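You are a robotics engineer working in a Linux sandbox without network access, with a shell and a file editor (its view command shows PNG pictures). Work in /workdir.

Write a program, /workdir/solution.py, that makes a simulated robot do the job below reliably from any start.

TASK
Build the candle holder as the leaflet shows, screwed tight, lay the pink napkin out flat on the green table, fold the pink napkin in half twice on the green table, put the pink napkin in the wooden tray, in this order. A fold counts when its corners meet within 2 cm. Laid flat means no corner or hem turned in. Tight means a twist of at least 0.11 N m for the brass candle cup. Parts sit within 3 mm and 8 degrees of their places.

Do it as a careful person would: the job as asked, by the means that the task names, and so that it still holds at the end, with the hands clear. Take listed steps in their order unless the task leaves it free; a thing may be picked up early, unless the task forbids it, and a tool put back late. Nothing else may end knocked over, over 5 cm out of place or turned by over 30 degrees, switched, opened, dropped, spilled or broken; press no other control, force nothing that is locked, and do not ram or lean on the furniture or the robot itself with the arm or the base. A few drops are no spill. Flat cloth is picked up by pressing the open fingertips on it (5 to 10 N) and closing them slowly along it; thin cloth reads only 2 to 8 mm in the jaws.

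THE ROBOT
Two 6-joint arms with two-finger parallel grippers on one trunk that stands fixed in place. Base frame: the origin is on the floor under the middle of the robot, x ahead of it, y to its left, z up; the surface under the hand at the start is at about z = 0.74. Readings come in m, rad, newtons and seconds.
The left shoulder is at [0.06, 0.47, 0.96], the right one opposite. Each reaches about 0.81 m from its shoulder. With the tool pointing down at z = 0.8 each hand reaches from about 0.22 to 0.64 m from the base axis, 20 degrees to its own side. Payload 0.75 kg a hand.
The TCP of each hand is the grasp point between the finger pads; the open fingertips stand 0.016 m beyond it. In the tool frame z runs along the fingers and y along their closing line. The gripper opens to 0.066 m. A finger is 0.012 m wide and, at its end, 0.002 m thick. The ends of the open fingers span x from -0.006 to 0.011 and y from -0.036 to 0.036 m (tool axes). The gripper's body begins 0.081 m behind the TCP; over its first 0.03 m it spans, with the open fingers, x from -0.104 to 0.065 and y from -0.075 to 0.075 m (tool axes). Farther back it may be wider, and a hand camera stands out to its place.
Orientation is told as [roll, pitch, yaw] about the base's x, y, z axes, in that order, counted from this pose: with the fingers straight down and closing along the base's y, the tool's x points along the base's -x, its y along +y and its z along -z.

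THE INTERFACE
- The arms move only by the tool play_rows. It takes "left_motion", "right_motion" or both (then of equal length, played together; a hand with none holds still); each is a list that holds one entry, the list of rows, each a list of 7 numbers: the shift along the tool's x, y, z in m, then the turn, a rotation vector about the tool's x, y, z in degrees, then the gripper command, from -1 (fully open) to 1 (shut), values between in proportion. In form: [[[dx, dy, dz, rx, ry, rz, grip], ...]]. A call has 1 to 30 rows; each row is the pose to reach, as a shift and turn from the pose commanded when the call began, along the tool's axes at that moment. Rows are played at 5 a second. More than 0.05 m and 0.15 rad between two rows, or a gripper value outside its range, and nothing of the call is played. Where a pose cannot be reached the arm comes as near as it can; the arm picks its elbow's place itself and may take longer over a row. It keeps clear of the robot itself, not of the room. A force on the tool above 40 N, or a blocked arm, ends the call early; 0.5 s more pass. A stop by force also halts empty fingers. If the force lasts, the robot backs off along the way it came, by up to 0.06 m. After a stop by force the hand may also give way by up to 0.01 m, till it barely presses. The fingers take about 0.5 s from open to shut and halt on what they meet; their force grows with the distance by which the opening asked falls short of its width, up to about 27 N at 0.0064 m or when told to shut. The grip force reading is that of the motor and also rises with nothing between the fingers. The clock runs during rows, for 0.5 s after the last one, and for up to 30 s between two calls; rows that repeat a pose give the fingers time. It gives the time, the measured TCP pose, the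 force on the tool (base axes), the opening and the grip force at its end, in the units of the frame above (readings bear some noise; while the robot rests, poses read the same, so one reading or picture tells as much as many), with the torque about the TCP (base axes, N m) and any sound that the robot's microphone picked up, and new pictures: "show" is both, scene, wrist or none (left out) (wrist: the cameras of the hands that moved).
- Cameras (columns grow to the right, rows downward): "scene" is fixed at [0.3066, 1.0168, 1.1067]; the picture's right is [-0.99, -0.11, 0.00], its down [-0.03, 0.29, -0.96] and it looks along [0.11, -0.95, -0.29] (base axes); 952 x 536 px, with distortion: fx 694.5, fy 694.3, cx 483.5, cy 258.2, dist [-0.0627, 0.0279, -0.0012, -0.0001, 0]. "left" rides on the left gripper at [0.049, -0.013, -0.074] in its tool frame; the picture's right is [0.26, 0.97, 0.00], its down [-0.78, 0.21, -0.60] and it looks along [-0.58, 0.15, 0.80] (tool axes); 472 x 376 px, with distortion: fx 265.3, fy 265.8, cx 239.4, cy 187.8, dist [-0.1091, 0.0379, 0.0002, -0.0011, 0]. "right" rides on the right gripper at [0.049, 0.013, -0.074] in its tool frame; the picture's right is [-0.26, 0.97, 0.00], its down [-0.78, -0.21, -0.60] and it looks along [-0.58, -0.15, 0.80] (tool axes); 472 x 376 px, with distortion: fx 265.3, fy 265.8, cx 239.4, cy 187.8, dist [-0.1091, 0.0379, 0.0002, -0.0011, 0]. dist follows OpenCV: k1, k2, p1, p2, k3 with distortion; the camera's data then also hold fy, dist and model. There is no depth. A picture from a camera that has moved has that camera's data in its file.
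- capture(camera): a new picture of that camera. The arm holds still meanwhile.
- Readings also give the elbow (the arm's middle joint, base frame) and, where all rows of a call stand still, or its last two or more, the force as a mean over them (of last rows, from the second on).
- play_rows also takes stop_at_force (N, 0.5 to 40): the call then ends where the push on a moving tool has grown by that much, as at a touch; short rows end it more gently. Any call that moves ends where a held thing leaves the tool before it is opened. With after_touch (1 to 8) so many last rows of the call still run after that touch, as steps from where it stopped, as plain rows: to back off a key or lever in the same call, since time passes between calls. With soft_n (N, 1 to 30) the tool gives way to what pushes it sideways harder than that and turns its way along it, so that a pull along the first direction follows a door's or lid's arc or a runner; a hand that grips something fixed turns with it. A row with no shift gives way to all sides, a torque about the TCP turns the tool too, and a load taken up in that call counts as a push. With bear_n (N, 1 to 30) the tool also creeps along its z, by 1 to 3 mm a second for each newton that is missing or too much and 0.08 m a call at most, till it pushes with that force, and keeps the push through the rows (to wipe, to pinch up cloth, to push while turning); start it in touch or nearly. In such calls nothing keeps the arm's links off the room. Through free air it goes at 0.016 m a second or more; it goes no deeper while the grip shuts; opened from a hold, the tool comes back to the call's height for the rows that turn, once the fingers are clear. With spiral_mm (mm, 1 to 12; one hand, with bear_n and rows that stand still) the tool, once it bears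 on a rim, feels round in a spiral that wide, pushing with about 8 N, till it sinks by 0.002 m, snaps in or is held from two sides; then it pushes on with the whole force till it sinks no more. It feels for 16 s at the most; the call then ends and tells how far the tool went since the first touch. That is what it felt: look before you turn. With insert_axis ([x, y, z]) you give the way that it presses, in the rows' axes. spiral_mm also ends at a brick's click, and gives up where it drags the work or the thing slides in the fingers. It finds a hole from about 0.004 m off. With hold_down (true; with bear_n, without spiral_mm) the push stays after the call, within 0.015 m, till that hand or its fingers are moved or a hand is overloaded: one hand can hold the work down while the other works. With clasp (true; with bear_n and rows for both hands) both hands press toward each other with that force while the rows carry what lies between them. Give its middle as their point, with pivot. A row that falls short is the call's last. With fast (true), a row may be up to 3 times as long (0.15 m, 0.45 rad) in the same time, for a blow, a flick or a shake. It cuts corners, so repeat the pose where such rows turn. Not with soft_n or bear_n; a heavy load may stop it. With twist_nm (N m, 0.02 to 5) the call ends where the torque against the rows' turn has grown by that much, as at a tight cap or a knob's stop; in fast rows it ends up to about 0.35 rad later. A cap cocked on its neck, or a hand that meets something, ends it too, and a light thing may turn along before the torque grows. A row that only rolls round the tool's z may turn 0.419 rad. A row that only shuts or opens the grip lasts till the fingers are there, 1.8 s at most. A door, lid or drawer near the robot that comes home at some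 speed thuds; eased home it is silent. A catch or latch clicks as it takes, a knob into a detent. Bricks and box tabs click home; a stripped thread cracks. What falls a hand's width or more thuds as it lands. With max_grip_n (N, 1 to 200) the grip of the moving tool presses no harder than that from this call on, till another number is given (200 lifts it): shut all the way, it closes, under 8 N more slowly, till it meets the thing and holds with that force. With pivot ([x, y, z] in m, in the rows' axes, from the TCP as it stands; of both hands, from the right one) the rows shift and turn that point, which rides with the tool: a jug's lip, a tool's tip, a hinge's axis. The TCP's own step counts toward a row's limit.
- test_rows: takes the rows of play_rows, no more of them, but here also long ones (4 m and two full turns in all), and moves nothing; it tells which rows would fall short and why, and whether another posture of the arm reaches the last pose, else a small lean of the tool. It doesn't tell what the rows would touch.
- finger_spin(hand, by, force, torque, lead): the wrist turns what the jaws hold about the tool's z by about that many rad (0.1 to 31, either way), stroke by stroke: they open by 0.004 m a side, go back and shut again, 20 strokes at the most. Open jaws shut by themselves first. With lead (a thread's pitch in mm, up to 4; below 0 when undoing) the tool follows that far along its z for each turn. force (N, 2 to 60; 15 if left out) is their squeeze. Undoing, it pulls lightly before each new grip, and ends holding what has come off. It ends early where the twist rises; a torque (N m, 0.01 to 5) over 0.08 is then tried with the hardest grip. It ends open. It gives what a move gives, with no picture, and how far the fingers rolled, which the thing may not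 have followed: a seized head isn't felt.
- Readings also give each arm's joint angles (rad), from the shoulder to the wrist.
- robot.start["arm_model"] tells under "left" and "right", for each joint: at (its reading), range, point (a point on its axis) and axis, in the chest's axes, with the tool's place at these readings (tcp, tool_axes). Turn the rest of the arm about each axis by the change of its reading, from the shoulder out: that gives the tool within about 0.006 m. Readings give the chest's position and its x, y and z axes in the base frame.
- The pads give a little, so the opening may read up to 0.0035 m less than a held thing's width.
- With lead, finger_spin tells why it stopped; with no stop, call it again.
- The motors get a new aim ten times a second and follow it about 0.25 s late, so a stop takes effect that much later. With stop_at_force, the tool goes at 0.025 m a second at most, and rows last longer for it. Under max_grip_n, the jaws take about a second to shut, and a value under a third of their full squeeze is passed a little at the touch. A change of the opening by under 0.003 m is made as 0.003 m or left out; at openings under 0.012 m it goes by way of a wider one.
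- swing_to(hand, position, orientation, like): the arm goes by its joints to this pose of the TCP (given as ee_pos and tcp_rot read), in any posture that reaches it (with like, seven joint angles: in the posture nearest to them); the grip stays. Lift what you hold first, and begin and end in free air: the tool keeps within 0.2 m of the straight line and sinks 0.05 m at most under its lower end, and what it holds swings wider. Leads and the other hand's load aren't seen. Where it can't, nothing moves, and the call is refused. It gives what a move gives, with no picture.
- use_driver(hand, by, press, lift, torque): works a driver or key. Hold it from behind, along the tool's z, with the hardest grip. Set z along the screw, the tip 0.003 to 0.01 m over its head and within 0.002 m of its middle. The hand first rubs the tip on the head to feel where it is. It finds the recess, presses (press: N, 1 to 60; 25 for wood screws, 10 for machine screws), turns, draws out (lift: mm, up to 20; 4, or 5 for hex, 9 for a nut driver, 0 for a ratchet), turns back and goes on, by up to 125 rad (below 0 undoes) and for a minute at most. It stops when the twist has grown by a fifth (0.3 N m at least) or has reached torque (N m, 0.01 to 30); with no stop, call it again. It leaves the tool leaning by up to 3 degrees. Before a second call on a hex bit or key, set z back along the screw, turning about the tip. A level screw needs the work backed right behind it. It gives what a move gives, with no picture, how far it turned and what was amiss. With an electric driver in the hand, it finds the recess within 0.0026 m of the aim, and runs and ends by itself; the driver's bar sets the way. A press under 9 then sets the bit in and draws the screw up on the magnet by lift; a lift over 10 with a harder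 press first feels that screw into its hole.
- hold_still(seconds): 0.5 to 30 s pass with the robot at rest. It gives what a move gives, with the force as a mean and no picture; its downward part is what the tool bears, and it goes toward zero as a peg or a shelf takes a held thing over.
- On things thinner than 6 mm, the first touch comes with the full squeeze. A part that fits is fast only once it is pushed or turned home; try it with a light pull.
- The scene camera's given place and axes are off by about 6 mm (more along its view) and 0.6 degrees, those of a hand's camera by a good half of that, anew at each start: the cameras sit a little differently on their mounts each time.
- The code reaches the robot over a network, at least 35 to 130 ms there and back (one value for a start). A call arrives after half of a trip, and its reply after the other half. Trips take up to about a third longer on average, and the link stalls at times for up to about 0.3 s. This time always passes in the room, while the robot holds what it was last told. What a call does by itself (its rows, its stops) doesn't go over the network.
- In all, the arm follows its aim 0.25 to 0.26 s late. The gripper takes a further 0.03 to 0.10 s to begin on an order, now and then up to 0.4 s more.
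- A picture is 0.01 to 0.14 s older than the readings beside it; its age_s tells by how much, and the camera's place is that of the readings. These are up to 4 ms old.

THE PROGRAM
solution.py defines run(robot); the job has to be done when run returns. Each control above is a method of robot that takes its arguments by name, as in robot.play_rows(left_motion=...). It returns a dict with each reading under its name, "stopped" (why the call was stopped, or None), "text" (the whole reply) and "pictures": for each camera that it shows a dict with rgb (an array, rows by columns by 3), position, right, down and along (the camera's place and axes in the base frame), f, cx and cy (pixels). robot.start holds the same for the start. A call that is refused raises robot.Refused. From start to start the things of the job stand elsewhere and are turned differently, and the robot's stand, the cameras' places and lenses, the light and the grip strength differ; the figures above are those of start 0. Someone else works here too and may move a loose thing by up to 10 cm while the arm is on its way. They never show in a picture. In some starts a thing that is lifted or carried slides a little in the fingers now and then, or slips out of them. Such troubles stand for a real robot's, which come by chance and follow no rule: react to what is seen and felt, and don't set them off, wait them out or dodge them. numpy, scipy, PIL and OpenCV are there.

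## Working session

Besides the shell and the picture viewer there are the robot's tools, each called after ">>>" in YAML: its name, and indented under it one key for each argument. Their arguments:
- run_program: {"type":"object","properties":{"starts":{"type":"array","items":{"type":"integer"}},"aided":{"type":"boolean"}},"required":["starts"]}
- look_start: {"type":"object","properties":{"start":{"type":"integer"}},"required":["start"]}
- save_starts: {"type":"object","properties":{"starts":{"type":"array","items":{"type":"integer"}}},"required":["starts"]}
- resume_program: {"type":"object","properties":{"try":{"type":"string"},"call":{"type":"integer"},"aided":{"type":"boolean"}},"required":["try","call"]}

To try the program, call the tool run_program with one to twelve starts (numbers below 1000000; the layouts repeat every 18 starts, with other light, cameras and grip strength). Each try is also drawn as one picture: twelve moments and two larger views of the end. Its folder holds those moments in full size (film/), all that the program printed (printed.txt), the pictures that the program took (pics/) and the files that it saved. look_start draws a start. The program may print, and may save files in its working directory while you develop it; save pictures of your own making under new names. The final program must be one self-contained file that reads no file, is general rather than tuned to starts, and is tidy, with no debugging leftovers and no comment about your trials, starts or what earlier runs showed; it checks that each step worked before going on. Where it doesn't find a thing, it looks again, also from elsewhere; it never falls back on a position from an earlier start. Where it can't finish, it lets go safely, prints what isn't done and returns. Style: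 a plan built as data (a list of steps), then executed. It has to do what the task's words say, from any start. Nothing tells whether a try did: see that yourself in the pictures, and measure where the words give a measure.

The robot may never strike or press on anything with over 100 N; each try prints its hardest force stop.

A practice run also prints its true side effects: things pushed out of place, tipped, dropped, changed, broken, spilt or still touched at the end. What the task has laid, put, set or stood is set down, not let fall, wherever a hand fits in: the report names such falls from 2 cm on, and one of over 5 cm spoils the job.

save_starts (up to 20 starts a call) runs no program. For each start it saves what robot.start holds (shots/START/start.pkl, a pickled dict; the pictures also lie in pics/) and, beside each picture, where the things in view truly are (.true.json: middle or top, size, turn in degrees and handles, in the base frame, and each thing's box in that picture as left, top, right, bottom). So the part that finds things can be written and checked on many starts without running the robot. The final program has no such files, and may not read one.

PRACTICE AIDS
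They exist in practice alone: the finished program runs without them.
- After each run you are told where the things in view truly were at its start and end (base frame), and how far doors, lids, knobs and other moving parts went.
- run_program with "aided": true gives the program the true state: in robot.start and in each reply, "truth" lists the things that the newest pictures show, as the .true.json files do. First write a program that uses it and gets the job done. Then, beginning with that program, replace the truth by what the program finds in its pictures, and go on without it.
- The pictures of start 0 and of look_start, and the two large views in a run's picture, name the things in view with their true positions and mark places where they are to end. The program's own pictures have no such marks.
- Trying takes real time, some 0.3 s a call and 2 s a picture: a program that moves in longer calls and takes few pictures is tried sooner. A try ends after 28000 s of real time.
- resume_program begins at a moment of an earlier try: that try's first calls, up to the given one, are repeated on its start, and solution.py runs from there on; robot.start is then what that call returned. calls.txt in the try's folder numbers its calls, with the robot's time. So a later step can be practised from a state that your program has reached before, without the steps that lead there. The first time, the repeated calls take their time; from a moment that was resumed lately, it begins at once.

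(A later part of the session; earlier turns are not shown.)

```bash
cd /workdir; wc -l src/*.py; cat src/65_napkin.py
```

```text
   149 src/10_geometry.py
   396 src/20_robot.py
    80 src/25_planning.py
   240 src/30_calibration.py
    91 src/40_seeing.py
   244 src/50_parts_seeing.py
   455 src/55_holder.py
   163 src/60_napkin_seeing.py
   434 src/65_napkin.py
    58 src/80_plan.py
  2310 total
# --------------------------------------------------------------------------------------------
# Laying out, folding and putting away the napkin
# --------------------------------------------------------------------------------------------

NEAR, FAR = -1, 1       # the hem by which the napkin is swept out
HEM_GAP = 0.05          # of the fingers as they pinch a hem
HEM_SPAN = 0.208        # of the hands as they hold a hem taut
HEM_DROP = 0.28         # how far the napkin then hangs down, about
FOLD_DROP = 0.142       # and how far it hangs from a crease
CREASE_SPAN = 0.286     # of the hands as they pinch the first crease
SHORT_SPAN = 0.118      # and the second
TAUT = 0.012            # they draw a crease out by this much
EMPTY = 0.0008          # shut fingers read less than this if they hold no cloth
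WEDGED = 0.01           # and more than this if a crease stands crosswise between them
DOUBLED = 0.0026        # pressed hard, they read more than this on a ridge of two layers


def drawn_back(arm, pose, height, way):
    """A pose raised, and moved toward the arm's shoulder but not over the stand."""
    pos = pose[0] + np.r_[-way * toward(arm.bearing(pose[0])), height]
    return np.maximum(pos, [min(pose[0][0], 0.26), -np.inf, -np.inf]), pose[1]


def square(centre, angle):
    """The corners of the napkin lying flat, in the order of Napkin.quad."""
    return centre + SIDE / 2 * np.array([(-1, 1), (-1, -1), (1, -1), (1, 1)]) @ turn(UP * angle)[:2, :2].T


class Folder:
    """Both hands' work on the napkin."""

    def __init__(self, body, room, views):
        self.body, self.room = body, room
        self.napkin = Napkin(views, room.map.outline(grown(room.map.anywhere(is_pink) & ~room.map.anywhere(is_table), 2)).mean(0), 0.18)
        self.swept = [FAR]      # the hems by which it has been swept out
        self.closed = None      # the heading from its middle to its closed corner, once it is folded twice
        self.site = None        # the centre and heading of the square where it is laid out

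    # Seeing

    def look(self, centre=None):
        """See the napkin anew from both sides, and from more places until it shows whole."""
        body, centre, views, napkin = self.body, self.napkin.centre if centre is None else centre, [], None
        for back, yaw, lean, aside in ((0.04, 1.8, 0.3, 0), (0.16, 1.2, -0.15, 0), (0.04, 1.8, 0.3, -0.2), (0.04, 1.8, 0.3, 0.2)):
            x, y = np.clip(centre + [0, aside], (0.39, -0.12), (0.5, 0.12))
            body.travel({arm: (at((x - back, y + 0.24 * arm.side), 0.31), attitude(-yaw * arm.side, lean)) for arm in body.arms}, grip=-1)
            views += [body.view(arm) for arm in body.arms]
            try:
                napkin = Napkin(views, centre)
            except Again:
                centre = np.array([x, y])
                continue
            centre = napkin.centre
            if napkin.whole:
                break
        if not napkin:
            raise Failed("the napkin is not to be seen")
        self.napkin = napkin
        dev_look(self)
        return napkin

    def look_at_tray(self):
        """Views of the tray from two sides."""
        arm, centre, views = self.body.right, self.room.tray[0] if self.room.tray else np.array([0.48, -0.33]), []
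        for yaw in (0.9, -0.6):
            self.body.travel({arm: arm.reaching(at(centre - 0.08 * toward(yaw), 0.26), attitude(yaw, -0.2))}, grip=-1)
            views.append(self.body.view(arm))
        return views, centre

    def find_tray(self):
        tray = find_tray(*self.look_at_tray())
        say("W tray", tray, self.room.tray, self.body.robot.truth.get("wooden tray", {}).get("centre"))
        self.room.tray = tray or self.room.tray
        if not self.room.tray:
            raise Again("the tray is not to be seen")

    # Planning

    def plan(self, stations, stiffness=0.3):
        """The cost and the poses for these stations, clear of all that stands on the table."""
        boxes = [Box(box.middle, box.axes, box.half + 0.008) for box in self.room.boxes()]
        return plan_hands(stations, [TABLE] + boxes, stiffness)

    def sites(self, half, run_up, easiest, work):
        """Centres and headings where a rectangle has room and the hands can do their work, the best first.

        The run-up lies beyond its side along the heading. The search starts from the sites that suit the
        arms best, each as x, y and heading. For a site, work gives the lists of stations that must be in reach.
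        """
        ranked = []
        for (x, y, angle), dx, dy, swing in itertools.product(easiest, range(-2, 8), range(-5, 9), range(-2, 3)):
            site = np.array([x + 0.0125 * dx, y + 0.016 * dy]), angle + 0.1 * swing
            room, edge = self.room.clearance(*site, half)
            if room > 0.004 and edge > 0.015:
                beyond = self.room.clearance(site[0] + toward(site[1]) * half[0], site[1], (run_up, half[1] - 0.02))[0]
                tight = max(0.035 - room, 0) + max(0.03 - edge, 0) + 0.3 * max(0.01 - beyond, 0)
                ranked.append((tight + 0.007 * norm([dx, dy, swing]), site))
        for _, site in sorted(ranked, key=lambda entry: entry[0])[:250]:
            if all(self.plan(job[::-1])[1] for job in work(site)):
                yield site

    def hem_stations(self, site, hem, span):
        """For the hands that hold a hem: to let the napkin hang, trail it over the site and spread the hem."""
        centre, angle = site
        steps = [(-0.21, HEM_DROP + 0.04, 0, 0.6), (-0.21, HEM_DROP + 0.02, 0, 0.6), (-0.14, HEM_DROP, 0, 0.6),
                 (-0.06, HEM_DROP - 0.025, 0, 0.6), (0.03, 0.13, 0, 0.3), (0.12, 0.02, 0, 0),
                 (0.123, 0.001, -0.026, 0), (0.157, 0.001, HEM_GAP + 0.037, 0)]
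        return [in_line(self.body.arms, centre + toward(angle) * hem * way, across(toward(angle)), max(span + wider, 0.175),
                        height, angle + math.pi / 2, 0, slack) for way, height, wider, slack in steps]

    def corner_stations(self, corners, diagonal):
        """For shut fingers just inside the ends of one diagonal, of corners in the order of Napkin.quad."""
        left, right = corners[[0, 2] if diagonal else [3, 1]]
        return in_line(self.body.arms, (left + right) / 2, unit(left - right), norm(left - right) - 0.03, 0.001, math.pi / 2, 0, 0.6)

    def crease_stations(self, site, span, steps):
        """For the hands that hold a crease across a site's heading."""
        centre, angle = site
        return [in_line(self.body.arms, centre + toward(angle) * way, across(toward(angle)), span, height, angle, tilt, slack)
                for way, height, tilt, slack in steps]

    def lifting(self, site, span):
        """Stations to take a crease and lift it."""
        return (self.crease_stations(site, span, [(0, 0.001, 0, 0)])
                + self.crease_stations(site, span + TAUT, [(0, FOLD_DROP + 0.03, 0, 0.9)]))

    def laying(self, site, span, tilt):
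        """Stations to trail the hanging halves over a site and lay their crease along its side.

        The less the layers bend at the tilted fingers, the less they shift against each other.
        """
        stations = self.crease_stations(site, span + TAUT, [(0.13, FOLD_DROP + 0.028, 0, 0.9), (0.125, FOLD_DROP + 0.01, tilt / 2, 0.9),
                                                            (0.035, FOLD_DROP - 0.035, tilt, 0.9), (-0.055, 0.04 * tilt, tilt, tilt - 0.2)])
        stations[-1][self.body.left].slack = 0.15
        return stations

    # Moving

    def onto_line(self, arm, pose):
        """The pose just below an arm's hand, shifted so that the nearest white line runs midway between its fingers."""
        way = unit(pose[1][:2, 1])
        offset = line_offset(self.body.view(arm), (pose[0] + TIP * pose[1][:, 2])[:2], way)
        say("W line", arm.name, (offset * way).round(4))
        return pose[0] + np.r_[offset * way, 0], pose[1]

    def come_down(self, poses, gap, press, astride=False):
        """Bring the fingertips down on the cloth from above, astride a white line if asked, and press; an idle hand is parked."""
        body = self.body
        body.travel({arm: drawn_back(arm, poses[arm], 0.16, 0.07) if arm in poses else park_pose(arm) for arm in body.arms})
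        body.move({arm: [drawn_back(arm, pose, 0.14, 0.02), raised(pose, 0.025)] for arm, pose in poses.items()}, grip=grip_for(gap))
        if astride:
            poses.update({arm: self.onto_line(arm, pose) for arm, pose in poses.items()})
        goals, astray = dict(poses), list(poses)
        for _ in range(4 if astride else 1):
            for arm in astray if _ else ():
                poses[arm] = poses[arm][0] + (goals[arm][0] - arm.pos) * [0.8, 0.8, 0], poses[arm][1]
            body.move({arm: [raised(poses[arm], 0.008)] for arm in astray}, speed=0.05)
            body.follow({arm: [raised(poses[arm], 0.003)] + [poses[arm]] * 3 for arm in astray}, press=[0, 0, press / 2, press])
            astray = [arm for arm in astray if abs((goals[arm][0] - arm.pos) @ arm.rot[:, 1]) > 0.0018]
            if astride: say("W e", [(1000 * (arm.pos - goals[arm][0]) @ arm.rot).round(1) for arm in poses])
            if not astray:
                break

    def rise(self, arms):
        """Lift the hands off the cloth and apart."""
        self.body.move({arm: [raised(arm.pose, 0.05)] for arm in arms}, speed=0.1)
        self.body.move({arm: [drawn_back(arm, arm.pose, 0.09, 0.02), drawn_back(arm, arm.pose, 0.11, 0.07)] for arm in arms})

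    def pinch(self, poses, gap, press, astride=False):
        """Pinch up the cloth under the fingertips, gently, and make sure that each hand has it.

        The fingers stop pressing before they shut, so that they also get a layer beneath.
        """
        body = self.body
        self.come_down(poses, gap, press, astride)
        f = [round(arm.force[2]) for arm in poses]
        body.still(poses, [grip_for(width) for width in np.linspace(gap, 0.014, 10)[1:]], max_grip_n=12)
        w0 = [arm.width for arm in poses]
        if not astride and dev_variant(body) % 2:
            body.still(poses, [1, 1, 1], max_grip_n=8)
        body.follow({arm: [pose, pose, raised(pose, 0.002), raised(pose, 0.004)] for arm, pose in poses.items()}, press=[press / 2, press / 4, 0, 0])
        body.still(poses, [1, 1, 1], max_grip_n=4)
        say("W pinch", f, w0, [arm.width for arm in poses])
        if min(arm.width for arm in poses) < EMPTY:
            self.unpinch(poses, gap)
            raise Again("the fingers have not got the napkin")

    def unpinch(self, poses, gap):
        """Open the fingers on the table, so that they spread again what they have gathered."""
        self.body.follow({arm: [pose] * 2 for arm, pose in poses.items()}, press=[2, 4], max_grip_n=12)
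        self.body.still(poses, [grip_for(width) for width in np.linspace(0.014, gap + 0.004, 8)])
        self.rise(poses)

    def carry(self, path, speed, rest=0):
        """Carry the cloth through a list of {arm: pose}. Tells whether each hand still has it."""
        if self.body.move(legs(path), speed=speed, rest=rest):
            self.body.move(legs(path[-1:]), speed=speed)
        say("W carried", [arm.width for arm in path[0]], dev_corners(self.body))
        return min(arm.width for arm in path[0]) > EMPTY

    def release(self, arms, shift):
        self.body.still(arms, [grip_for(0.015), grip_for(0.025)], max_grip_n=12)
        self.body.move({arm: [(arm.pos + np.r_[shift, 0.004], arm.rot)] for arm in arms}, speed=0.06)
        self.rise(arms)

    def drag(self, start, end, gap=0, press=2.5, speed=0.06):
        """Press the fingers on the cloth and slide it over the table."""
        self.come_down(start, gap, press)
        say("W down", [(1000 * (arm.pos - pose[0])).round() for arm, pose in start.items()], [arm.force.round() for arm in start])
        for _ in range(3):
            self.body.move(legs([end]), speed=speed, press=press)
            say("W slid", [(1000 * (arm.pos - pose[0])).round() for arm, pose in end.items()], [arm.force.round() for arm in start])
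            if max(norm((pose[0] - arm.pos)[:2]) for arm, pose in end.items()) < 0.004:
                break
        self.rise(end)

    def tug(self, places, shift):
        """Slide the napkin with one hand, by the first of these places where a hand can do that."""
        for xy in places:
            poses = min((self.plan([{arm: Station(at(xy + share * shift, 0.001), math.pi / 2, 0, 0.6)} for share in (0, 1)])
                         for arm in self.body.arms), key=lambda plan: plan[0])[1]
            if poses:
                say("W tug", xy, shift)
                return self.drag(*poses)
        raise Failed("the napkin is out of reach")

    # Steps

    def uncover(self):
        """Pull the napkin off any part that lies under it."""
        for part in PARTS:
            xy = self.room.places[part]
            for _ in range(3):
                cloth = self.napkin.map.xy[self.napkin.map.anywhere(is_pink) & grown(self.napkin.mask, -5)]
                far = np.linalg.norm(cloth - xy, axis=1)
                if far.min() > part.radius + 0.003:
                    break
                way = unit(self.napkin.centre - xy)
                order = np.argsort(np.linalg.norm(cloth - xy - way * (part.radius + 0.03), axis=1))
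                self.tug(cloth[order[:3000:300]], 0.06 * way)
                self.look()
        self.body.travel({arm: park_pose(arm) for arm in self.body.arms})

    def choose_site(self):
        """Find the square where the napkin is to be laid out."""
        def work(site):
            return ([self.hem_stations(site, hem, HEM_SPAN) for hem in (NEAR, FAR)]
                    + [[self.corner_stations(square(*site), diagonal)] for diagonal in (0, 1)])

        self.site = next(self.sites((SIDE / 2, SIDE / 2), 0.05, [(0.412, 0, 0)], work), None)
        say("W site", self.site)
        if not self.site:
            raise Failed("there is no room to lay out the napkin")

    def plan_sweep(self):
        """The likeliest hem whose ends the hands can reach, and the poses to take it and sweep the napkin out; or None."""
        arms, napkin, (centre, angle) = self.body.arms, self.napkin, self.site
        stale = {hem: 0.6 * (self.swept[-1] == hem) + 3 * (self.swept[-2:] == [hem] * 2) for hem in (NEAR, FAR)}
        hems = sorted((stale[hem] - score, hem, first, last) for hem in stale for score, first, last in napkin.hems(hem * toward(angle)))
        level = angle + math.pi / 2
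        for (cost, hem, first, last), swing in itertools.product(hems, (0, 0.3, 0.6)):
            places, lines = np.stack([napkin.spot(first + 30), napkin.spot(last - 30)][::-hem], 1)
            middle, chord = places.mean(0), places[0] - places[1]
            turned = wrap(heading(chord) - level)
            askew = turned + np.array([wrap(heading(hem * line) - heading(chord)) for line in lines])
            askew -= np.clip(askew, -swing, swing)
            stations = [{arm: Station(at(xy, 0.001), level + own) for arm, xy, own in zip(arms, places, askew)}]
            if not self.plan(stations)[1]:
                continue
            span = np.clip((last - first) * napkin.map.step - 0.095, 0.175, HEM_SPAN)
            start, end = middle - 0.015 * hem * toward(angle + turned), (middle + centre - 0.21 * hem * toward(angle)) / 2
            for share, slack in ((0, 0.45), (0.5, 0.6), (1, 0.6)):
                wide = span + (1 - share) * min(norm(chord) + 0.02 - span, 0)
                stations.append(in_line(arms, start + share * (end - start), toward(level + (1 - share) * turned), wide, 0.07 + 0.2 * share, 0, 0, slack))
                for arm, own in zip(arms, askew):
                    stations[-1][arm].closing = level + (1 - share) * (own + turned) / 2
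            poses = self.plan(stations + self.hem_stations(self.site, hem, span))[1]
            if poses:
                say("W sweep", hem, last - first, swing, round(turned, 2), round(-cost, 2), *places)
                for arm, own in zip(arms, askew):      # a leaning hand holds the pinched ridge up or down
                    ridge = poses[0][arm][1].T @ np.r_[across(hem * toward(level + own)), 0]
                    for held in poses[-7:-4]:
                        held[arm] = raised(held[arm], -0.032 * (held[arm][1] @ ridge)[2])
                return hem, poses
        return None

    def sweep(self, hem, poses):
        """Lift the napkin by a hem, trail it over the table, and spread that hem as the fingers open."""
        body, (down, spread) = self.body, poses[-2:]
        self.pinch(poses[0], HEM_GAP, 7)
        self.swept.append(hem)
        self.carry([{arm: raised(pose, 0.025) for arm, pose in poses[0].items()}] + poses[1:-6], 0.15, rest=3)
        self.carry(poses[-6:-2], 0.14)
        self.carry([down], 0.05)
        body.follow({arm: [pose] * 2 for arm, pose in down.items()}, press=[1, 2])
        body.follow({arm: [between(down[arm], spread[arm], k / 8) for k in range(1, 9)] for arm in body.arms},
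                    grip=[grip_for(width) for width in np.minimum(0.014 + 0.0072 * np.arange(8), 0.05)], press=2, max_grip_n=12)
        self.rise(body.arms)

    def square_up(self):
        """Draw the ends of the slacker diagonal out to where they belong."""
        quad, (centre, angle) = self.napkin.quad, self.site
        spokes = quad - quad.mean(0)
        own = heading([dot(spokes, square(0, 0)).sum(), dot(spokes, square(0, math.pi / 2)).sum()])
        diagonal = int(self.napkin.diagonals.argmin() == 0)
        for share in (0.2, 0.6, 1.0):
            site = quad.mean(0) + share * (centre - quad.mean(0)), own + share * (angle - own)
            poses = self.plan([self.corner_stations(corners, diagonal) for corners in (quad, square(*site))])[1]
            if poses and (min(self.room.clearance(*site, (SIDE / 2, SIDE / 2))) > 0.008 or share == 1):
                say("W square", diagonal, share, site)
                return self.drag(*poses)

    def lay_flat(self):
        """Sweep the napkin out by one hem after another, and draw it square, until it lies flat."""
        napkin = self.look()
        for _ in range(16):
            if sweep := self.plan_sweep():
                self.sweep(*sweep)
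            else:
                inner = napkin.rim[::40] + 0.02 * unit(napkin.centre - napkin.rim[::40])
                way = unit(self.site[0] - napkin.centre)
                self.tug(inner[np.argsort(-inner @ way)], 0.1 * way)
            napkin = self.look()
            for _ in range(4):
                if napkin.is_open() and not napkin.is_flat():
                    self.square_up()
                    napkin = self.look()
            if napkin.is_flat():
                return
        raise Failed("the napkin does not come to lie flat")

    def plan_fold(self, start, span, sites, tilt):
        """Poses to pinch a crease across the heading of start, lift it so that the halves hang together, and lay them down.

        They go onto that site where the hands change their lean least; it is returned too.
        """
        plans = []
        for site in itertools.islice(sites, 25):
            midway = (start[0] + site[0] + 0.13 * toward(site[1])) / 2, start[1] + wrap(site[1] - start[1]) / 2
            cost, poses = self.plan(self.lifting(start, span) + self.lifting(midway, span)[1:] + self.laying(site, span, tilt), 60)
            if poses:
                plans.append((cost + 0.005 * len(plans), poses, site))
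        if not plans:
            raise Undone("the napkin lies out of reach for folding")
        _, poses, site = min(plans, key=lambda plan: plan[0])
        say("W fold", start, site, round(span, 3), [[round(math.asin(p[arm][1][2, 0] / math.hypot(p[arm][1][2, 0], p[arm][1][2, 2])), 1) for p in poses] for arm in self.body.arms], [round(math.asin(abs(p[1][2, 1])), 2) for p in poses[-1].values()])
        return poses, site

    def fold(self, poses, site, least, gap=0.05, press=7):
        """Make a planned fold, provided that the left hand gets a ridge of at least this thickness."""
        body = self.body
        self.pinch(poses[0], gap, press, astride=True)
        if max(arm.width for arm in body.arms) < WEDGED:
            body.still(body.arms, [1, 1], max_grip_n=200)
        say("W pinch hard", [arm.width for arm in body.arms])
        if max(arm.width for arm in body.arms) > WEDGED or body.left.width < least:
            self.unpinch(poses[0], gap)
            raise Again("the fingers have not got the crease")
        self.carry(poses[1:-2], 0.12, rest=3)
        self.carry(poses[-2:], 0.1)
        dev_lays(self, poses, site, least)
        self.release(body.arms, -0.025 * toward(site[1]))

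    def fold_once(self):
        """Fold the far half onto the near one, and lay them aslant, so that both hands reach the next crease."""
        def work(site):
            return ([self.lifting((site[0] + [0.004, stray], site[1] - math.pi / 2), SHORT_SPAN) for stray in (-0.014, 0.014)]
                    + [self.laying(site, CREASE_SPAN, 0.55)])

        if not self.napkin.is_flat():
            raise Undone("the napkin does not lie flat")
        near_left, near_right, far_right, far_left = quad = self.napkin.quad
        line = unit(near_left + far_left - near_right - far_right)
        middle = np.mean(self.napkin.chord(quad.mean(0), line), 0)
        sites = self.sites((SIDE / 4, SIDE / 2), 0.05, [(0.395, 0.07, 0.28)], work)
        poses, site = self.plan_fold((middle, heading(line) - math.pi / 2), CREASE_SPAN, sites, 0.55)
        self.fold(poses, site, EMPTY)
        if not self.look(site[0]).is_folded(SIDE / 2, SIDE):
            raise Undone("the halves of the napkin do not meet")

    def fold_again(self):
        """Fold both layers in half, and lay them with their closed corner in reach of the right hand."""
        def work(site):
            lead = site[1] - 0.75 * math.pi
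            return [[{self.body.right: Station(at(site[0] + 0.085 * toward(lead) + 0.008, 0.001), lead + math.pi / 2)}],
                    self.laying(site, SHORT_SPAN, 0.85)]

        napkin = self.napkin
        if not napkin.is_folded(SIDE / 2, SIDE) or napkin.sizes[0] > napkin.sizes[1]:
            raise Undone("the napkin does not lie folded in half")
        middle = napkin.chord(napkin.centre, toward(napkin.angle))[1] - (0.023 + SHORT_SPAN / 2) * toward(napkin.angle)
        sites = self.sites((SIDE / 4, SIDE / 4), 0.05, [(0.45, 0.02, -0.8)], work)
        poses, site = self.plan_fold((middle, napkin.angle - math.pi / 2), SHORT_SPAN, sites, 0.85)
        v = dev_variant(self.body)
        self.fold(poses, site, DOUBLED, [0.05, 0.044][v // 2 % 2], [7, 10][v // 4 % 2])
        self.closed = site[1] - 0.75 * math.pi
        if not self.look(site[0]).is_folded(SIDE / 2, SIDE / 2):
            say("W NOT FOLDED")

    def plan_carry(self):
        """Poses to draw the folded napkin by its closed corner along a curve, over the tray's rim and into a corner of it."""
        arm, napkin, (centre, angle) = self.body.right, self.napkin, self.room.tray
        lead = self.closed + wrap(4 * (napkin.angle + math.pi / 4 - self.closed)) / 4
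        start = napkin.rim[(napkin.rim @ toward(lead)).argmax()] - 0.028 * toward(lead)
        share, plans = np.linspace(0, 1, 41), []
        for way, swing in itertools.product(angle - math.pi * np.array([0.75, 0.25]), (0, -0.4, 0.4, -0.8, 0.8)):
            end = centre + 0.085 * toward(way)
            knots = [start, start + 0.08 * toward(lead), end - 0.2 * toward(way), end]
            curve = sum(math.comb(3, k) * np.outer(share ** k * (1 - share) ** (3 - k), knot) for k, knot in enumerate(knots))
            headings = np.unwrap([heading(step) for step in np.gradient(curve, axis=0)])
            gone = np.r_[0, np.cumsum(np.linalg.norm(np.diff(curve, axis=0), axis=1))]
            heights = np.minimum(np.minimum(0.001 + 0.8 * gone, 0.08), 0.016 + 0.6 * (gone[-1] - gone))
            path = list(zip(curve, heights, headings))[::4] + [(end, TRAY_FLOOR + 0.002, headings[-1])]
            cost, poses = self.plan([{arm: Station(at(xy, height), turned + swing + math.pi / 2, 0, 0.45 * (height > 0.02))} for xy, height, turned in path], 3)
            if poses:
                plans.append((cost + np.abs(np.diff(headings)).sum() + 2 * abs(swing), poses, way))
        if not plans:
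            raise Failed("the folded napkin is out of reach")
        say("W carry kind", round(lead, 2), [(round(float(p[0]), 2), round(float(p[2]), 2)) for p in sorted(plans, key=lambda p: p[0])[:2]])
        return min(plans, key=lambda plan: plan[0])[1]

    def put_in_tray(self):
        arm, poses = self.body.right, self.plan_carry()
        self.pinch(poses[0], 0.045, 9)
        self.body.still([arm], [1], max_grip_n=12)
        self.carry(poses[1:3], 0.1)
        self.carry(poses[3:5], 0.1)
        self.carry(poses[5:-1], 0.1)
        self.body.follow({arm: [poses[-1][arm]] * 2}, press=[1, 2])
        self.body.still([arm], [grip_for(width) for width in np.linspace(0.014, 0.05, 6)])
        self.rise([arm])
        views, centre = self.look_at_tray()
        self.napkin = Napkin(views, centre)
        dev_look(self)
```

```bash
cd /workdir; cat src/20_robot.py src/80_plan.py
```

```text
# --------------------------------------------------------------------------------------------
# Arms and cameras
# --------------------------------------------------------------------------------------------

class Arm:
    """One arm: its kinematics, the errors of its readings, and its last state."""

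    JOINTS = [0, 1, 3, 4, 5, 6]
    UPPER_ARM = 0.306
    FOREARM = 0.3
    HAND = 0.2          # from the wrist to the TCP
    REACH = 0.588       # from the shoulder to the wrist, a little short of a stretched elbow
    LOWEST = 0.06       # the elbow stays this far over the shoulder, short of that joint's stop
    SAG = np.array([0, 0.04, 0.023, 0.035, 0.05, 0])                    # rad a joint gives per metre of the hand's lever
    GIVE = np.array([0.007, 0.0038, 0.0029, 0.012, 0.012, 0])           # rad a joint gives per N m
    STICK = np.array([0.0042, 0.0098, 0.0078, 0.001, 0.001, 0.003])     # rad a joint trails its command, for friction

    def __init__(self, name, start):
        model = start["arm_model"][name]
        self.name = name
        self.side = 1 if name == "left" else -1
        self.base = np.array(start["chest position"])
        self.axes = np.array([unit(model["axis"][j]) for j in self.JOINTS])
        self.points = np.array(model["point"])[self.JOINTS]
        self.zero = np.array(model["at"])[self.JOINTS]
        self.limits = np.array(model["range"])[self.JOINTS]
        self.tcp = np.array(model["tcp"])
        left, _, right = np.linalg.svd(np.array(model["tool_axes"]).T)
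        self.tool = left @ right
        self.shoulder = self.base + self.points[1]
        self.offsets = np.zeros(6)      # true joint angles less their readings
        self.mount = np.zeros(6)        # the camera's shift on its mount and its turn about the fingertips
        self.table = np.zeros(3)        # the table's colour in the camera
        self.lead = np.zeros(6)         # how far each joint's command is ahead of it
        self.load = np.zeros(6)         # and how much farther, to press the tool down
        self.aim = np.zeros(6)          # the joint angles that the last row was meant to reach
        self.read(start)
        self.grip = grip_for(self.width)
        self.resync()

    def chain(self, q):
        """Joint axes, points on them, and the tool's position and orientation at these angles."""
        rot, pos, axes, points = np.eye(3), self.base, [], []
        for axis, point, angle in zip(self.axes, self.points, q - self.zero):
            axes.append(rot @ axis)
            points.append(rot @ point + pos)
            rot = rot @ turn(axis * angle)
            pos = points[-1] - rot @ point
        return np.array(axes), np.array(points), rot @ self.tcp + pos, rot @ self.tool

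    def solve(self, pos, rot, q):
        """Joint angles near q that put the tool at this pose, or as near to it as they get."""
        for _ in range(40):
            axes, points, now_pos, now_rot = self.chain(q)
            miss = np.r_[pos - now_pos, turn_of(rot @ now_rot.T)]
            if np.abs(miss).max() < 2e-6:
                break
            jacobian = np.c_[np.cross(axes, now_pos - points), axes].T
            step = np.linalg.solve(jacobian.T @ jacobian + 1e-5 * np.eye(6), jacobian.T @ miss)
            q = q + step * min(1.0, 0.3 / max(np.abs(step).max(), 1e-9))
            q[2] = max(q[2], self.limits[2, 0] + 0.1)
        return q

    def read(self, reply):
        roll, pitch, yaw = reply[self.name + "_tcp_rot"]
        rot = turn([0, 0, yaw]) @ turn([0, pitch, 0]) @ turn([roll, 0, 0]) @ DOWN
        self.reading = (np.array(reply[self.name + "_ee_pos"]), rot)
        self.q = self.solve(*self.reading, np.array(reply[self.name + "_joint angles"])[self.JOINTS])
        self.width = reply[self.name + "_width"]
        self.force = np.array(reply.get(self.name + "_mean force", reply[self.name + "_force"]))
        self.torque = np.array(reply[self.name + "_torque"])

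    def sag(self, q):
        axes, points, tcp, tool = self.chain(q)
        return self.SAG * np.cross(axes, tcp - 0.09 * tool[:, 2] - points)[:, 2]

    def resync(self):
        """Reckon the commanded orientation, along whose axes rows are told, from the reading."""
        self.commanded = self.chain(self.q + self.sag(self.q))[3]

    def slacken(self):
        """Take it that the command lies where the arm has come to rest."""
        self.lead, self.load = np.zeros(6), np.zeros(6)

    @property
    def pose(self):
        """Where the tool truly is."""
        return self.chain(self.q + self.offsets)[2:]

    @property
    def pos(self):
        return self.pose[0]

    @property
    def rot(self):
        return self.pose[1]

    @property
    def tip(self):
        pos, rot = self.pose
        return pos + TIP * rot[:, 2]

    def forearm(self, wrist):
        """The elbow's axis and the forearm's direction, with the wrist at this place or these places."""
        line = wrist - self.shoulder
        far = np.linalg.norm(line, axis=-1, keepdims=True)
        hinge = unit(np.cross(UP, line))
        bend = np.arccos(np.clip((self.FOREARM ** 2 + far ** 2 - self.UPPER_ARM ** 2) / (2 * self.FOREARM * far), -1, 1))
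        return hinge, (np.cos(bend) * line + np.sin(bend) * np.cross(hinge, line)) / far

    def wrist(self, pos, rot):
        """The wrist's place, the forearm's roll and the wrist's pitch and roll, for a pose or for poses."""
        closing, pointing = rot[..., 1], rot[..., 2]
        place = pos - self.HAND * pointing
        hinge, forearm = self.forearm(place)
        axis = np.cross(forearm, pointing)
        angles = [np.arctan2(dot(np.cross(hinge, axis), forearm), dot(hinge, axis)),
                  np.arctan2(np.linalg.norm(axis, axis=-1), dot(forearm, pointing)),
                  np.arctan2(dot(np.cross(axis, closing), pointing), dot(axis, closing))]
        return np.concatenate([place, np.stack(angles, -1)], -1)

    def pose_of(self, wrist):
        """The pose that belongs to a wrist's place and angles."""
        hinge, forearm = self.forearm(wrist[:3])
        axis = turn(forearm * wrist[3]) @ hinge
        pointing = turn(axis * wrist[4]) @ forearm
        closing = turn(pointing * wrist[5]) @ axis
        return wrist[:3] + self.HAND * pointing, np.stack([np.cross(closing, pointing), closing, pointing], 1)

    def glide(self, a, b, share):
        """The pose a share of the way from a to b, with the wrist on a straight line and its joints turning evenly."""
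        return self.pose_of((1 - share) * self.wrist(*a) + share * self.wrist(*b))

    def reaches(self, pos, rot):
        """Whether a pose is in reach and clear of the stand, with the wrist not straight and no joint near a stop."""
        wrist = self.wrist(pos, rot)
        far = np.linalg.norm(wrist[..., :3] - self.shoulder, axis=-1)
        elbow = wrist[..., :3] - self.FOREARM * self.forearm(wrist[..., :3])[1] - self.shoulder
        clear = ((pos[..., 0] > 0.225) | (pos[..., 2] > 0.9)) & (hand_box((pos, rot)).gap(STAND) > 0)
        return (clear & (far > 0.22) & (far < self.REACH) & (elbow[..., 2] > self.LOWEST) & (np.abs(wrist[..., 3]) < 1.45)
                & (wrist[..., 4] > 0.3) & (wrist[..., 4] < 2.0) & (np.abs(wrist[..., 5]) < 2.9))

    def follows(self, *path):
        """Whether every pose along these straight legs is in reach, with no wrist roll past its stop."""
        poses = [between(a, b, share) for a, b in zip(path, path[1:]) for share in np.linspace(0, 1, 7)]
        return (all(self.reaches(*pose) for pose in poses)
                and np.abs(np.diff([self.wrist(*pose)[5] for pose in poses])).max() < 2)

    def bearing(self, xy):
        return heading(np.asarray(xy)[:2] - self.shoulder[:2])

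    def leaning(self, tip, yaw, most=0.8):
        """The most upright pose that puts the fingertips at tip with this yaw, or None."""
        for lean in np.arange(0, most + 0.001, 0.025):
            rot = attitude(yaw, lean)
            if self.reaches(tip - TIP * rot[:, 2], rot):
                return tip - TIP * rot[:, 2], rot
        return None

    def reaching(self, tip, rot, most=1.25):
        """The pose with the fingertips at tip that is tilted least from rot, outward, to be in reach; or None."""
        hinge = np.r_[-across(toward(self.bearing(tip))), 0]
        for tilt in np.arange(0, most + 0.001, 0.025):
            tilted = turn(hinge * tilt) @ rot
            if self.reaches(tip - TIP * tilted[:, 2], tilted):
                return tip - TIP * tilted[:, 2], tilted
        return None

    def rows(self, poses, grips, presses):
        """The rows that lead through these true poses with these downward forces.

        Each joint is led by what its friction holds back and by what it gives under the force. Rows count
        from the last command, which the readings give away only while the tool presses on nothing.
        """
        q, lead, rows = self.aim if self.load.any() else self.q, self.lead, []
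        start = self.chain(q + self.sag(q) + lead + self.load)[2:]
        if not self.load.any() and norm(turn_of(self.commanded @ start[1].T)) > 0.06:
            self.resync()
        turned_at = q + self.load
        for pose, grip, press in zip(poses, grips, presses):
            q = self.solve(*pose, q + self.offsets) - self.offsets
            axes, points, tcp, tool = self.chain(q)
            self.load = -press * self.GIVE * np.cross(axes, tcp + TIP * tool[:, 2] - points)[:, 2]
            moves = np.abs(q + self.load - turned_at) > 0.0012
            lead = np.where(moves, self.STICK * np.sign(q + self.load - turned_at), lead)
            turned_at = np.where(moves, q + self.load, turned_at)
            pos, rot = self.chain(q + self.sag(q) + lead + self.load)[2:]
            shift = self.commanded.T @ (pos - start[0])
            swing = self.commanded.T @ turn_of(rot @ start[1].T)
            rows.append([*shift, *np.degrees(swing), grip])
        self.aim, self.lead = q, lead
        return rows


def halved(rows):
    """The arms' rows, with more put in wherever a step would be too long."""
    table = np.array(list(rows.values()))
    while True:
        steps = np.diff(table[..., :6], axis=1, prepend=0)
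        long = ((np.linalg.norm(steps[..., :3], axis=2) > 0.049) | (np.linalg.norm(steps[..., 3:], axis=2) > 8.4)).any(0)
        if not long.any():
            return dict(zip(rows, table))
        middles = table - np.pad(steps, ((0, 0), (0, 0), (0, 1))) / 2
        table = np.insert(table, np.flatnonzero(long), middles[:, long], axis=1)


def grip_for(width):
    """The gripper command for this gap."""
    return float(np.clip(1 - 2 * width / OPENING, -1, 1))


class View:
    """A picture with its camera. The place of a hand's camera follows that arm's calibration."""

    def __init__(self, picture, arm=None):
        self.rgb = np.ascontiguousarray(picture["rgb"])
        self.size = np.array(self.rgb.shape[1::-1])
        self.matrix = np.array([[picture["f"], 0, picture["cx"]],
                                [0, picture.get("fy", picture["f"]), picture["cy"]], [0, 0, 1.0]])
        self.dist = np.array(picture.get("dist", np.zeros(5)), float)
        left, _, right = np.linalg.svd(np.stack([picture[k] for k in ("right", "down", "along")], 1))
        self.told = (np.array(picture["position"], float), left @ right)
        self.arm = arm
        if arm:
            self.joints = arm.chain(arm.q)
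            self.width = arm.width
        self.place()

    def free(self):
        """The pixels that the fingers leave free."""
        return ~finger_mask(self, 4)

    def tint(self):
        """The log colours, less those of the table."""
        return log_colour(self.rgb) - self.arm.table

    def placed(self, offsets, mount):
        """The camera's pose, given these errors of the joints and of its mount."""
        axes, points, tcp, tool = self.joints
        tip, twist = tcp + TIP * tool[:, 2], turn(tool @ mount[3:])
        pos, rot = tip + twist @ (self.told[0] - tip) + tool @ mount[:3], twist @ self.told[1]
        for j in range(5, -1, -1):
            swing = turn(axes[j] * offsets[j])
            pos, rot = points[j] + swing @ (pos - points[j]), swing @ rot
        return pos, rot

    def place(self):
        arm = self.arm
        self.pos, self.rot = self.placed(arm.offsets, arm.mount) if arm else self.told

    def project(self, points):
        """Pixels of base-frame points; far outside the picture for what the camera cannot see."""
        local = (np.asarray(points, float) - self.pos) @ self.rot
        flat = local[..., :2] / np.maximum(local[..., 2:], 1e-6)
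        x, y = flat[..., 0], flat[..., 1]
        r2 = np.minimum(x * x + y * y, 4.0)
        k1, k2, p1, p2, k3 = self.dist
        gain = 1 + r2 * (k1 + r2 * (k2 + r2 * k3))
        u = x * gain + 2 * p1 * x * y + p2 * (r2 + 2 * x * x)
        v = y * gain + p1 * (r2 + 2 * y * y) + 2 * p2 * x * y
        pixels = np.stack([u, v], -1) * np.diag(self.matrix)[:2] + self.matrix[:2, 2]
        return np.where(r2[..., None] < 4.0, pixels, -1e4)

    def local_rays(self, pixels):
        pixels = np.asarray(pixels, float)
        flat = cv2.undistortPoints(pixels.reshape(-1, 1, 2), self.matrix, self.dist)[:, 0]
        rays = np.c_[flat, np.ones(len(flat))]
        return (rays / np.linalg.norm(rays, axis=1, keepdims=True)).reshape(*pixels.shape[:-1], 3)

    def rays(self, pixels):
        return self.local_rays(pixels) @ self.rot.T

    def ground(self, pixels, height=0.0):
        """Where the rays of these pixels meet the level at this height over the table."""
        rays = self.rays(pixels)
        return self.pos + rays * ((TABLE_Z + height - self.pos[2]) / np.minimum(rays[..., 2:], -1e-3))

    def sample(self, image, points):
        """Values of an image of this view at the pixels of a 2-D array of points."""
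        pixels = self.project(points).astype(np.float32)
        return cv2.remap(image, pixels[..., 0], pixels[..., 1], cv2.INTER_LINEAR)


class Body:
    """The robot's two arms, moved in true base-frame poses."""

    def __init__(self, robot):
        self.robot = robot
        self.left, self.right = self.arms = [Arm(name, robot.start) for name in ("left", "right")]
        self.reply = robot.start

    def take(self, reply):
        self.reply = reply
        for arm in self.arms:
            arm.read(reply)
        return reply

    def view(self, arm=None):
        """A new picture from an arm's camera, or from the scene camera."""
        name = arm.name if arm else "scene"
        return View(self.robot.capture(camera=name)["pictures"][name], arm)

    def play(self, rows, **options):
        """Play rows, given for each arm; tells why the call was stopped, or None."""
        motions = {arm.name + "_motion": [np.array(own, float).tolist()] for arm, own in rows.items()}
        try:
            stopped = self.take(self.robot.play_rows(**motions, **options))["stopped"]
        except self.robot.Refused as refusal:
            for arm in rows:
                arm.slacken()
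            raise Again(f"the robot refuses a move: {refusal}")
        for arm, own in rows.items():
            swing = np.radians(own[-1][3:6])
            arm.grip = own[-1][6]
            arm.commanded = arm.commanded @ turn(swing)
            if stopped:
                arm.slacken()
                if norm(swing) > 0.02:
                    arm.resync()
        return stopped

    def follow(self, poses, grip=None, press=0.0, **options):
        """Move arms together through their poses, one a row. Grip and press are numbers, or lists by row."""
        total = len(next(iter(poses.values())))
        size = math.ceil(total / math.ceil(total / 20))
        for first in range(0, total, size):
            part = slice(first, first + size)
            rows = {arm: arm.rows(own[part], np.resize(arm.grip if grip is None else grip, total)[part],
                                  np.resize(press, total)[part]) for arm, own in poses.items()}
            stopped = self.play(halved(rows), **options)
            if stopped:
                return stopped
            for arm, own in poses.items():
                if not arm.load.any():
                    arm.lead = np.clip(arm.aim + arm.lead - arm.q, -arm.STICK, arm.STICK)
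                goal = own[part][-1]
                if norm(goal[0] - arm.pos) > 0.03 or norm(turn_of(goal[1] @ arm.rot.T)) > 0.2:
                    arm.slacken()
                    stopped = "the arm falls short"
                    say("W SHORT", arm.name, goal[0], arm.pos)
            if stopped:
                return stopped
        return None

    def move(self, paths, speed=0.2, rest=0, **options):
        """Move arms together along straight legs through their lists of poses, equal in number."""
        poses = {arm: [] for arm in paths}
        last = {arm: arm.pose for arm in paths}
        for leg in zip(*paths.values()):
            goal = dict(zip(paths, leg))
            count = max(max(norm(goal[arm][0] - last[arm][0]) * 5 / speed,
                            norm(turn_of(goal[arm][1] @ last[arm][1].T)) / 0.11) for arm in paths)
            count = max(1, math.ceil(count))
            for arm in paths:
                poses[arm] += [between(last[arm], goal[arm], (k + 1) / count) for k in range(count)]
            last = goal
        return self.follow({arm: own + own[-1:] * rest for arm, own in poses.items()}, **options)

    def travel(self, goals, speed=0.25, **options):
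        """Move arms through free air to their poses, however far their wrists have to turn."""
        starts = {arm: arm.pose for arm in goals}
        shares = np.linspace(0, 1, 9)
        paths = {arm: [arm.glide(starts[arm], goals[arm], share) for share in shares] for arm in goals}
        step = max(max(norm(b[0] - a[0]) * 5 / speed, norm(turn_of(b[1] @ a[1].T)) / 0.135)
                   for path in paths.values() for a, b in zip(path, path[1:]))
        count = max(1, math.ceil(8 * step))
        return self.follow({arm: [arm.glide(starts[arm], goals[arm], (k + 1) / count) for k in range(count)]
                            for arm in goals}, **options)

    def go(self, arm, *path, **options):
        return self.move({arm: path}, **options)

    def still(self, arms, grips, **options):
        """Rows that only work the fingers."""
        return self.play({arm: [[0, 0, 0, 0, 0, 0, grip] for grip in grips] for arm in arms}, **options)

    def roll(self, arm, angle, step=0.4, grip=None, **options):
        """Turn only the last joint, by this much a row."""
        count = math.ceil(abs(angle) / step)
        arm.aim = arm.aim - np.r_[np.zeros(5), angle]
        grip = arm.grip if grip is None else grip
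        return self.play({arm: [[0, 0, 0, 0, 0, math.degrees(angle) * (k + 1) / count, grip] for k in range(count)]}, **options)

    def settle(self, goals, within=0.001, tries=4):
        """Bring arms to their poses against the friction of their joints."""
        for _ in range(tries):
            off = {arm: [pose] for arm, pose in goals.items()
                   if norm(pose[0] - arm.pos) > within or norm(turn_of(pose[1] @ arm.rot.T)) > 12 * within}
            if not off:
                return True
            self.move(off, speed=0.1)
        return False


# --------------------------------------------------------------------------------------------
# The plan
# --------------------------------------------------------------------------------------------

@dataclasses.dataclass(eq=False)
class Step:
    """One step of the job. Its action checks its own result and raises if that is amiss."""

    name: str
    action: object
    recover: object         # what is done before another try
    undone: str = None      # the step to go back to when the work so far no longer holds
    tries: int = 8


def make_plan(builder, folder):
    build, relook, flat = builder.recover, folder.look, "lay the napkin out flat"
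    return [Step("pull the napkin off the parts", folder.uncover, relook),
            Step("set the foot where there is room", builder.set_foot, build),
            Step("find the stud", builder.look_at_holder, build),
            Step("put the leaf collar on the stud", functools.partial(builder.thread, COLLAR), build),
            Step("put the berry ring on the stud", functools.partial(builder.thread, RING), build),
            Step("put the drip dish on the stud", functools.partial(builder.thread, DISH), build),
            Step("screw the candle cup tight", builder.screw_cup, build),
            Step("move the holder out of the way", builder.clear_holder, build),
            Step("stand the candle in its cup", builder.stand_candle, build),
            Step("find room for the napkin", folder.choose_site, relook),
            Step(flat, folder.lay_flat, None),
            Step("fold the napkin in half", folder.fold_once, relook, flat),
            Step("fold the napkin in half again", folder.fold_again, relook, flat),
            Step("find the tray", folder.find_tray, None),
            Step("put the napkin in the tray", folder.put_in_tray, relook, flat)]


def execute(plan):
    """Do the steps in their order, trying again after a mishap. Returns the steps that are not done."""
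    names, mishaps, index, mend = [step.name for step in plan], dict.fromkeys(plan, 0), 0, None
    while index < len(plan):
        step = plan[index]
        say("W STEP", step.name)
        try:
            if mend:
                mend()
            step.action()
            index, mend = index + 1, None
        except Failed as trouble:
            say("W AGAIN", trouble)
            print(f"{step.name}: {trouble}")
            mishaps[step] += 1
            if not isinstance(trouble, Again) or mishaps[step] == step.tries:
                break
            if isinstance(trouble, Undone):
                index, mend = names.index(step.undone), None
            else:
                mend = step.recover
    return names[index:]
```

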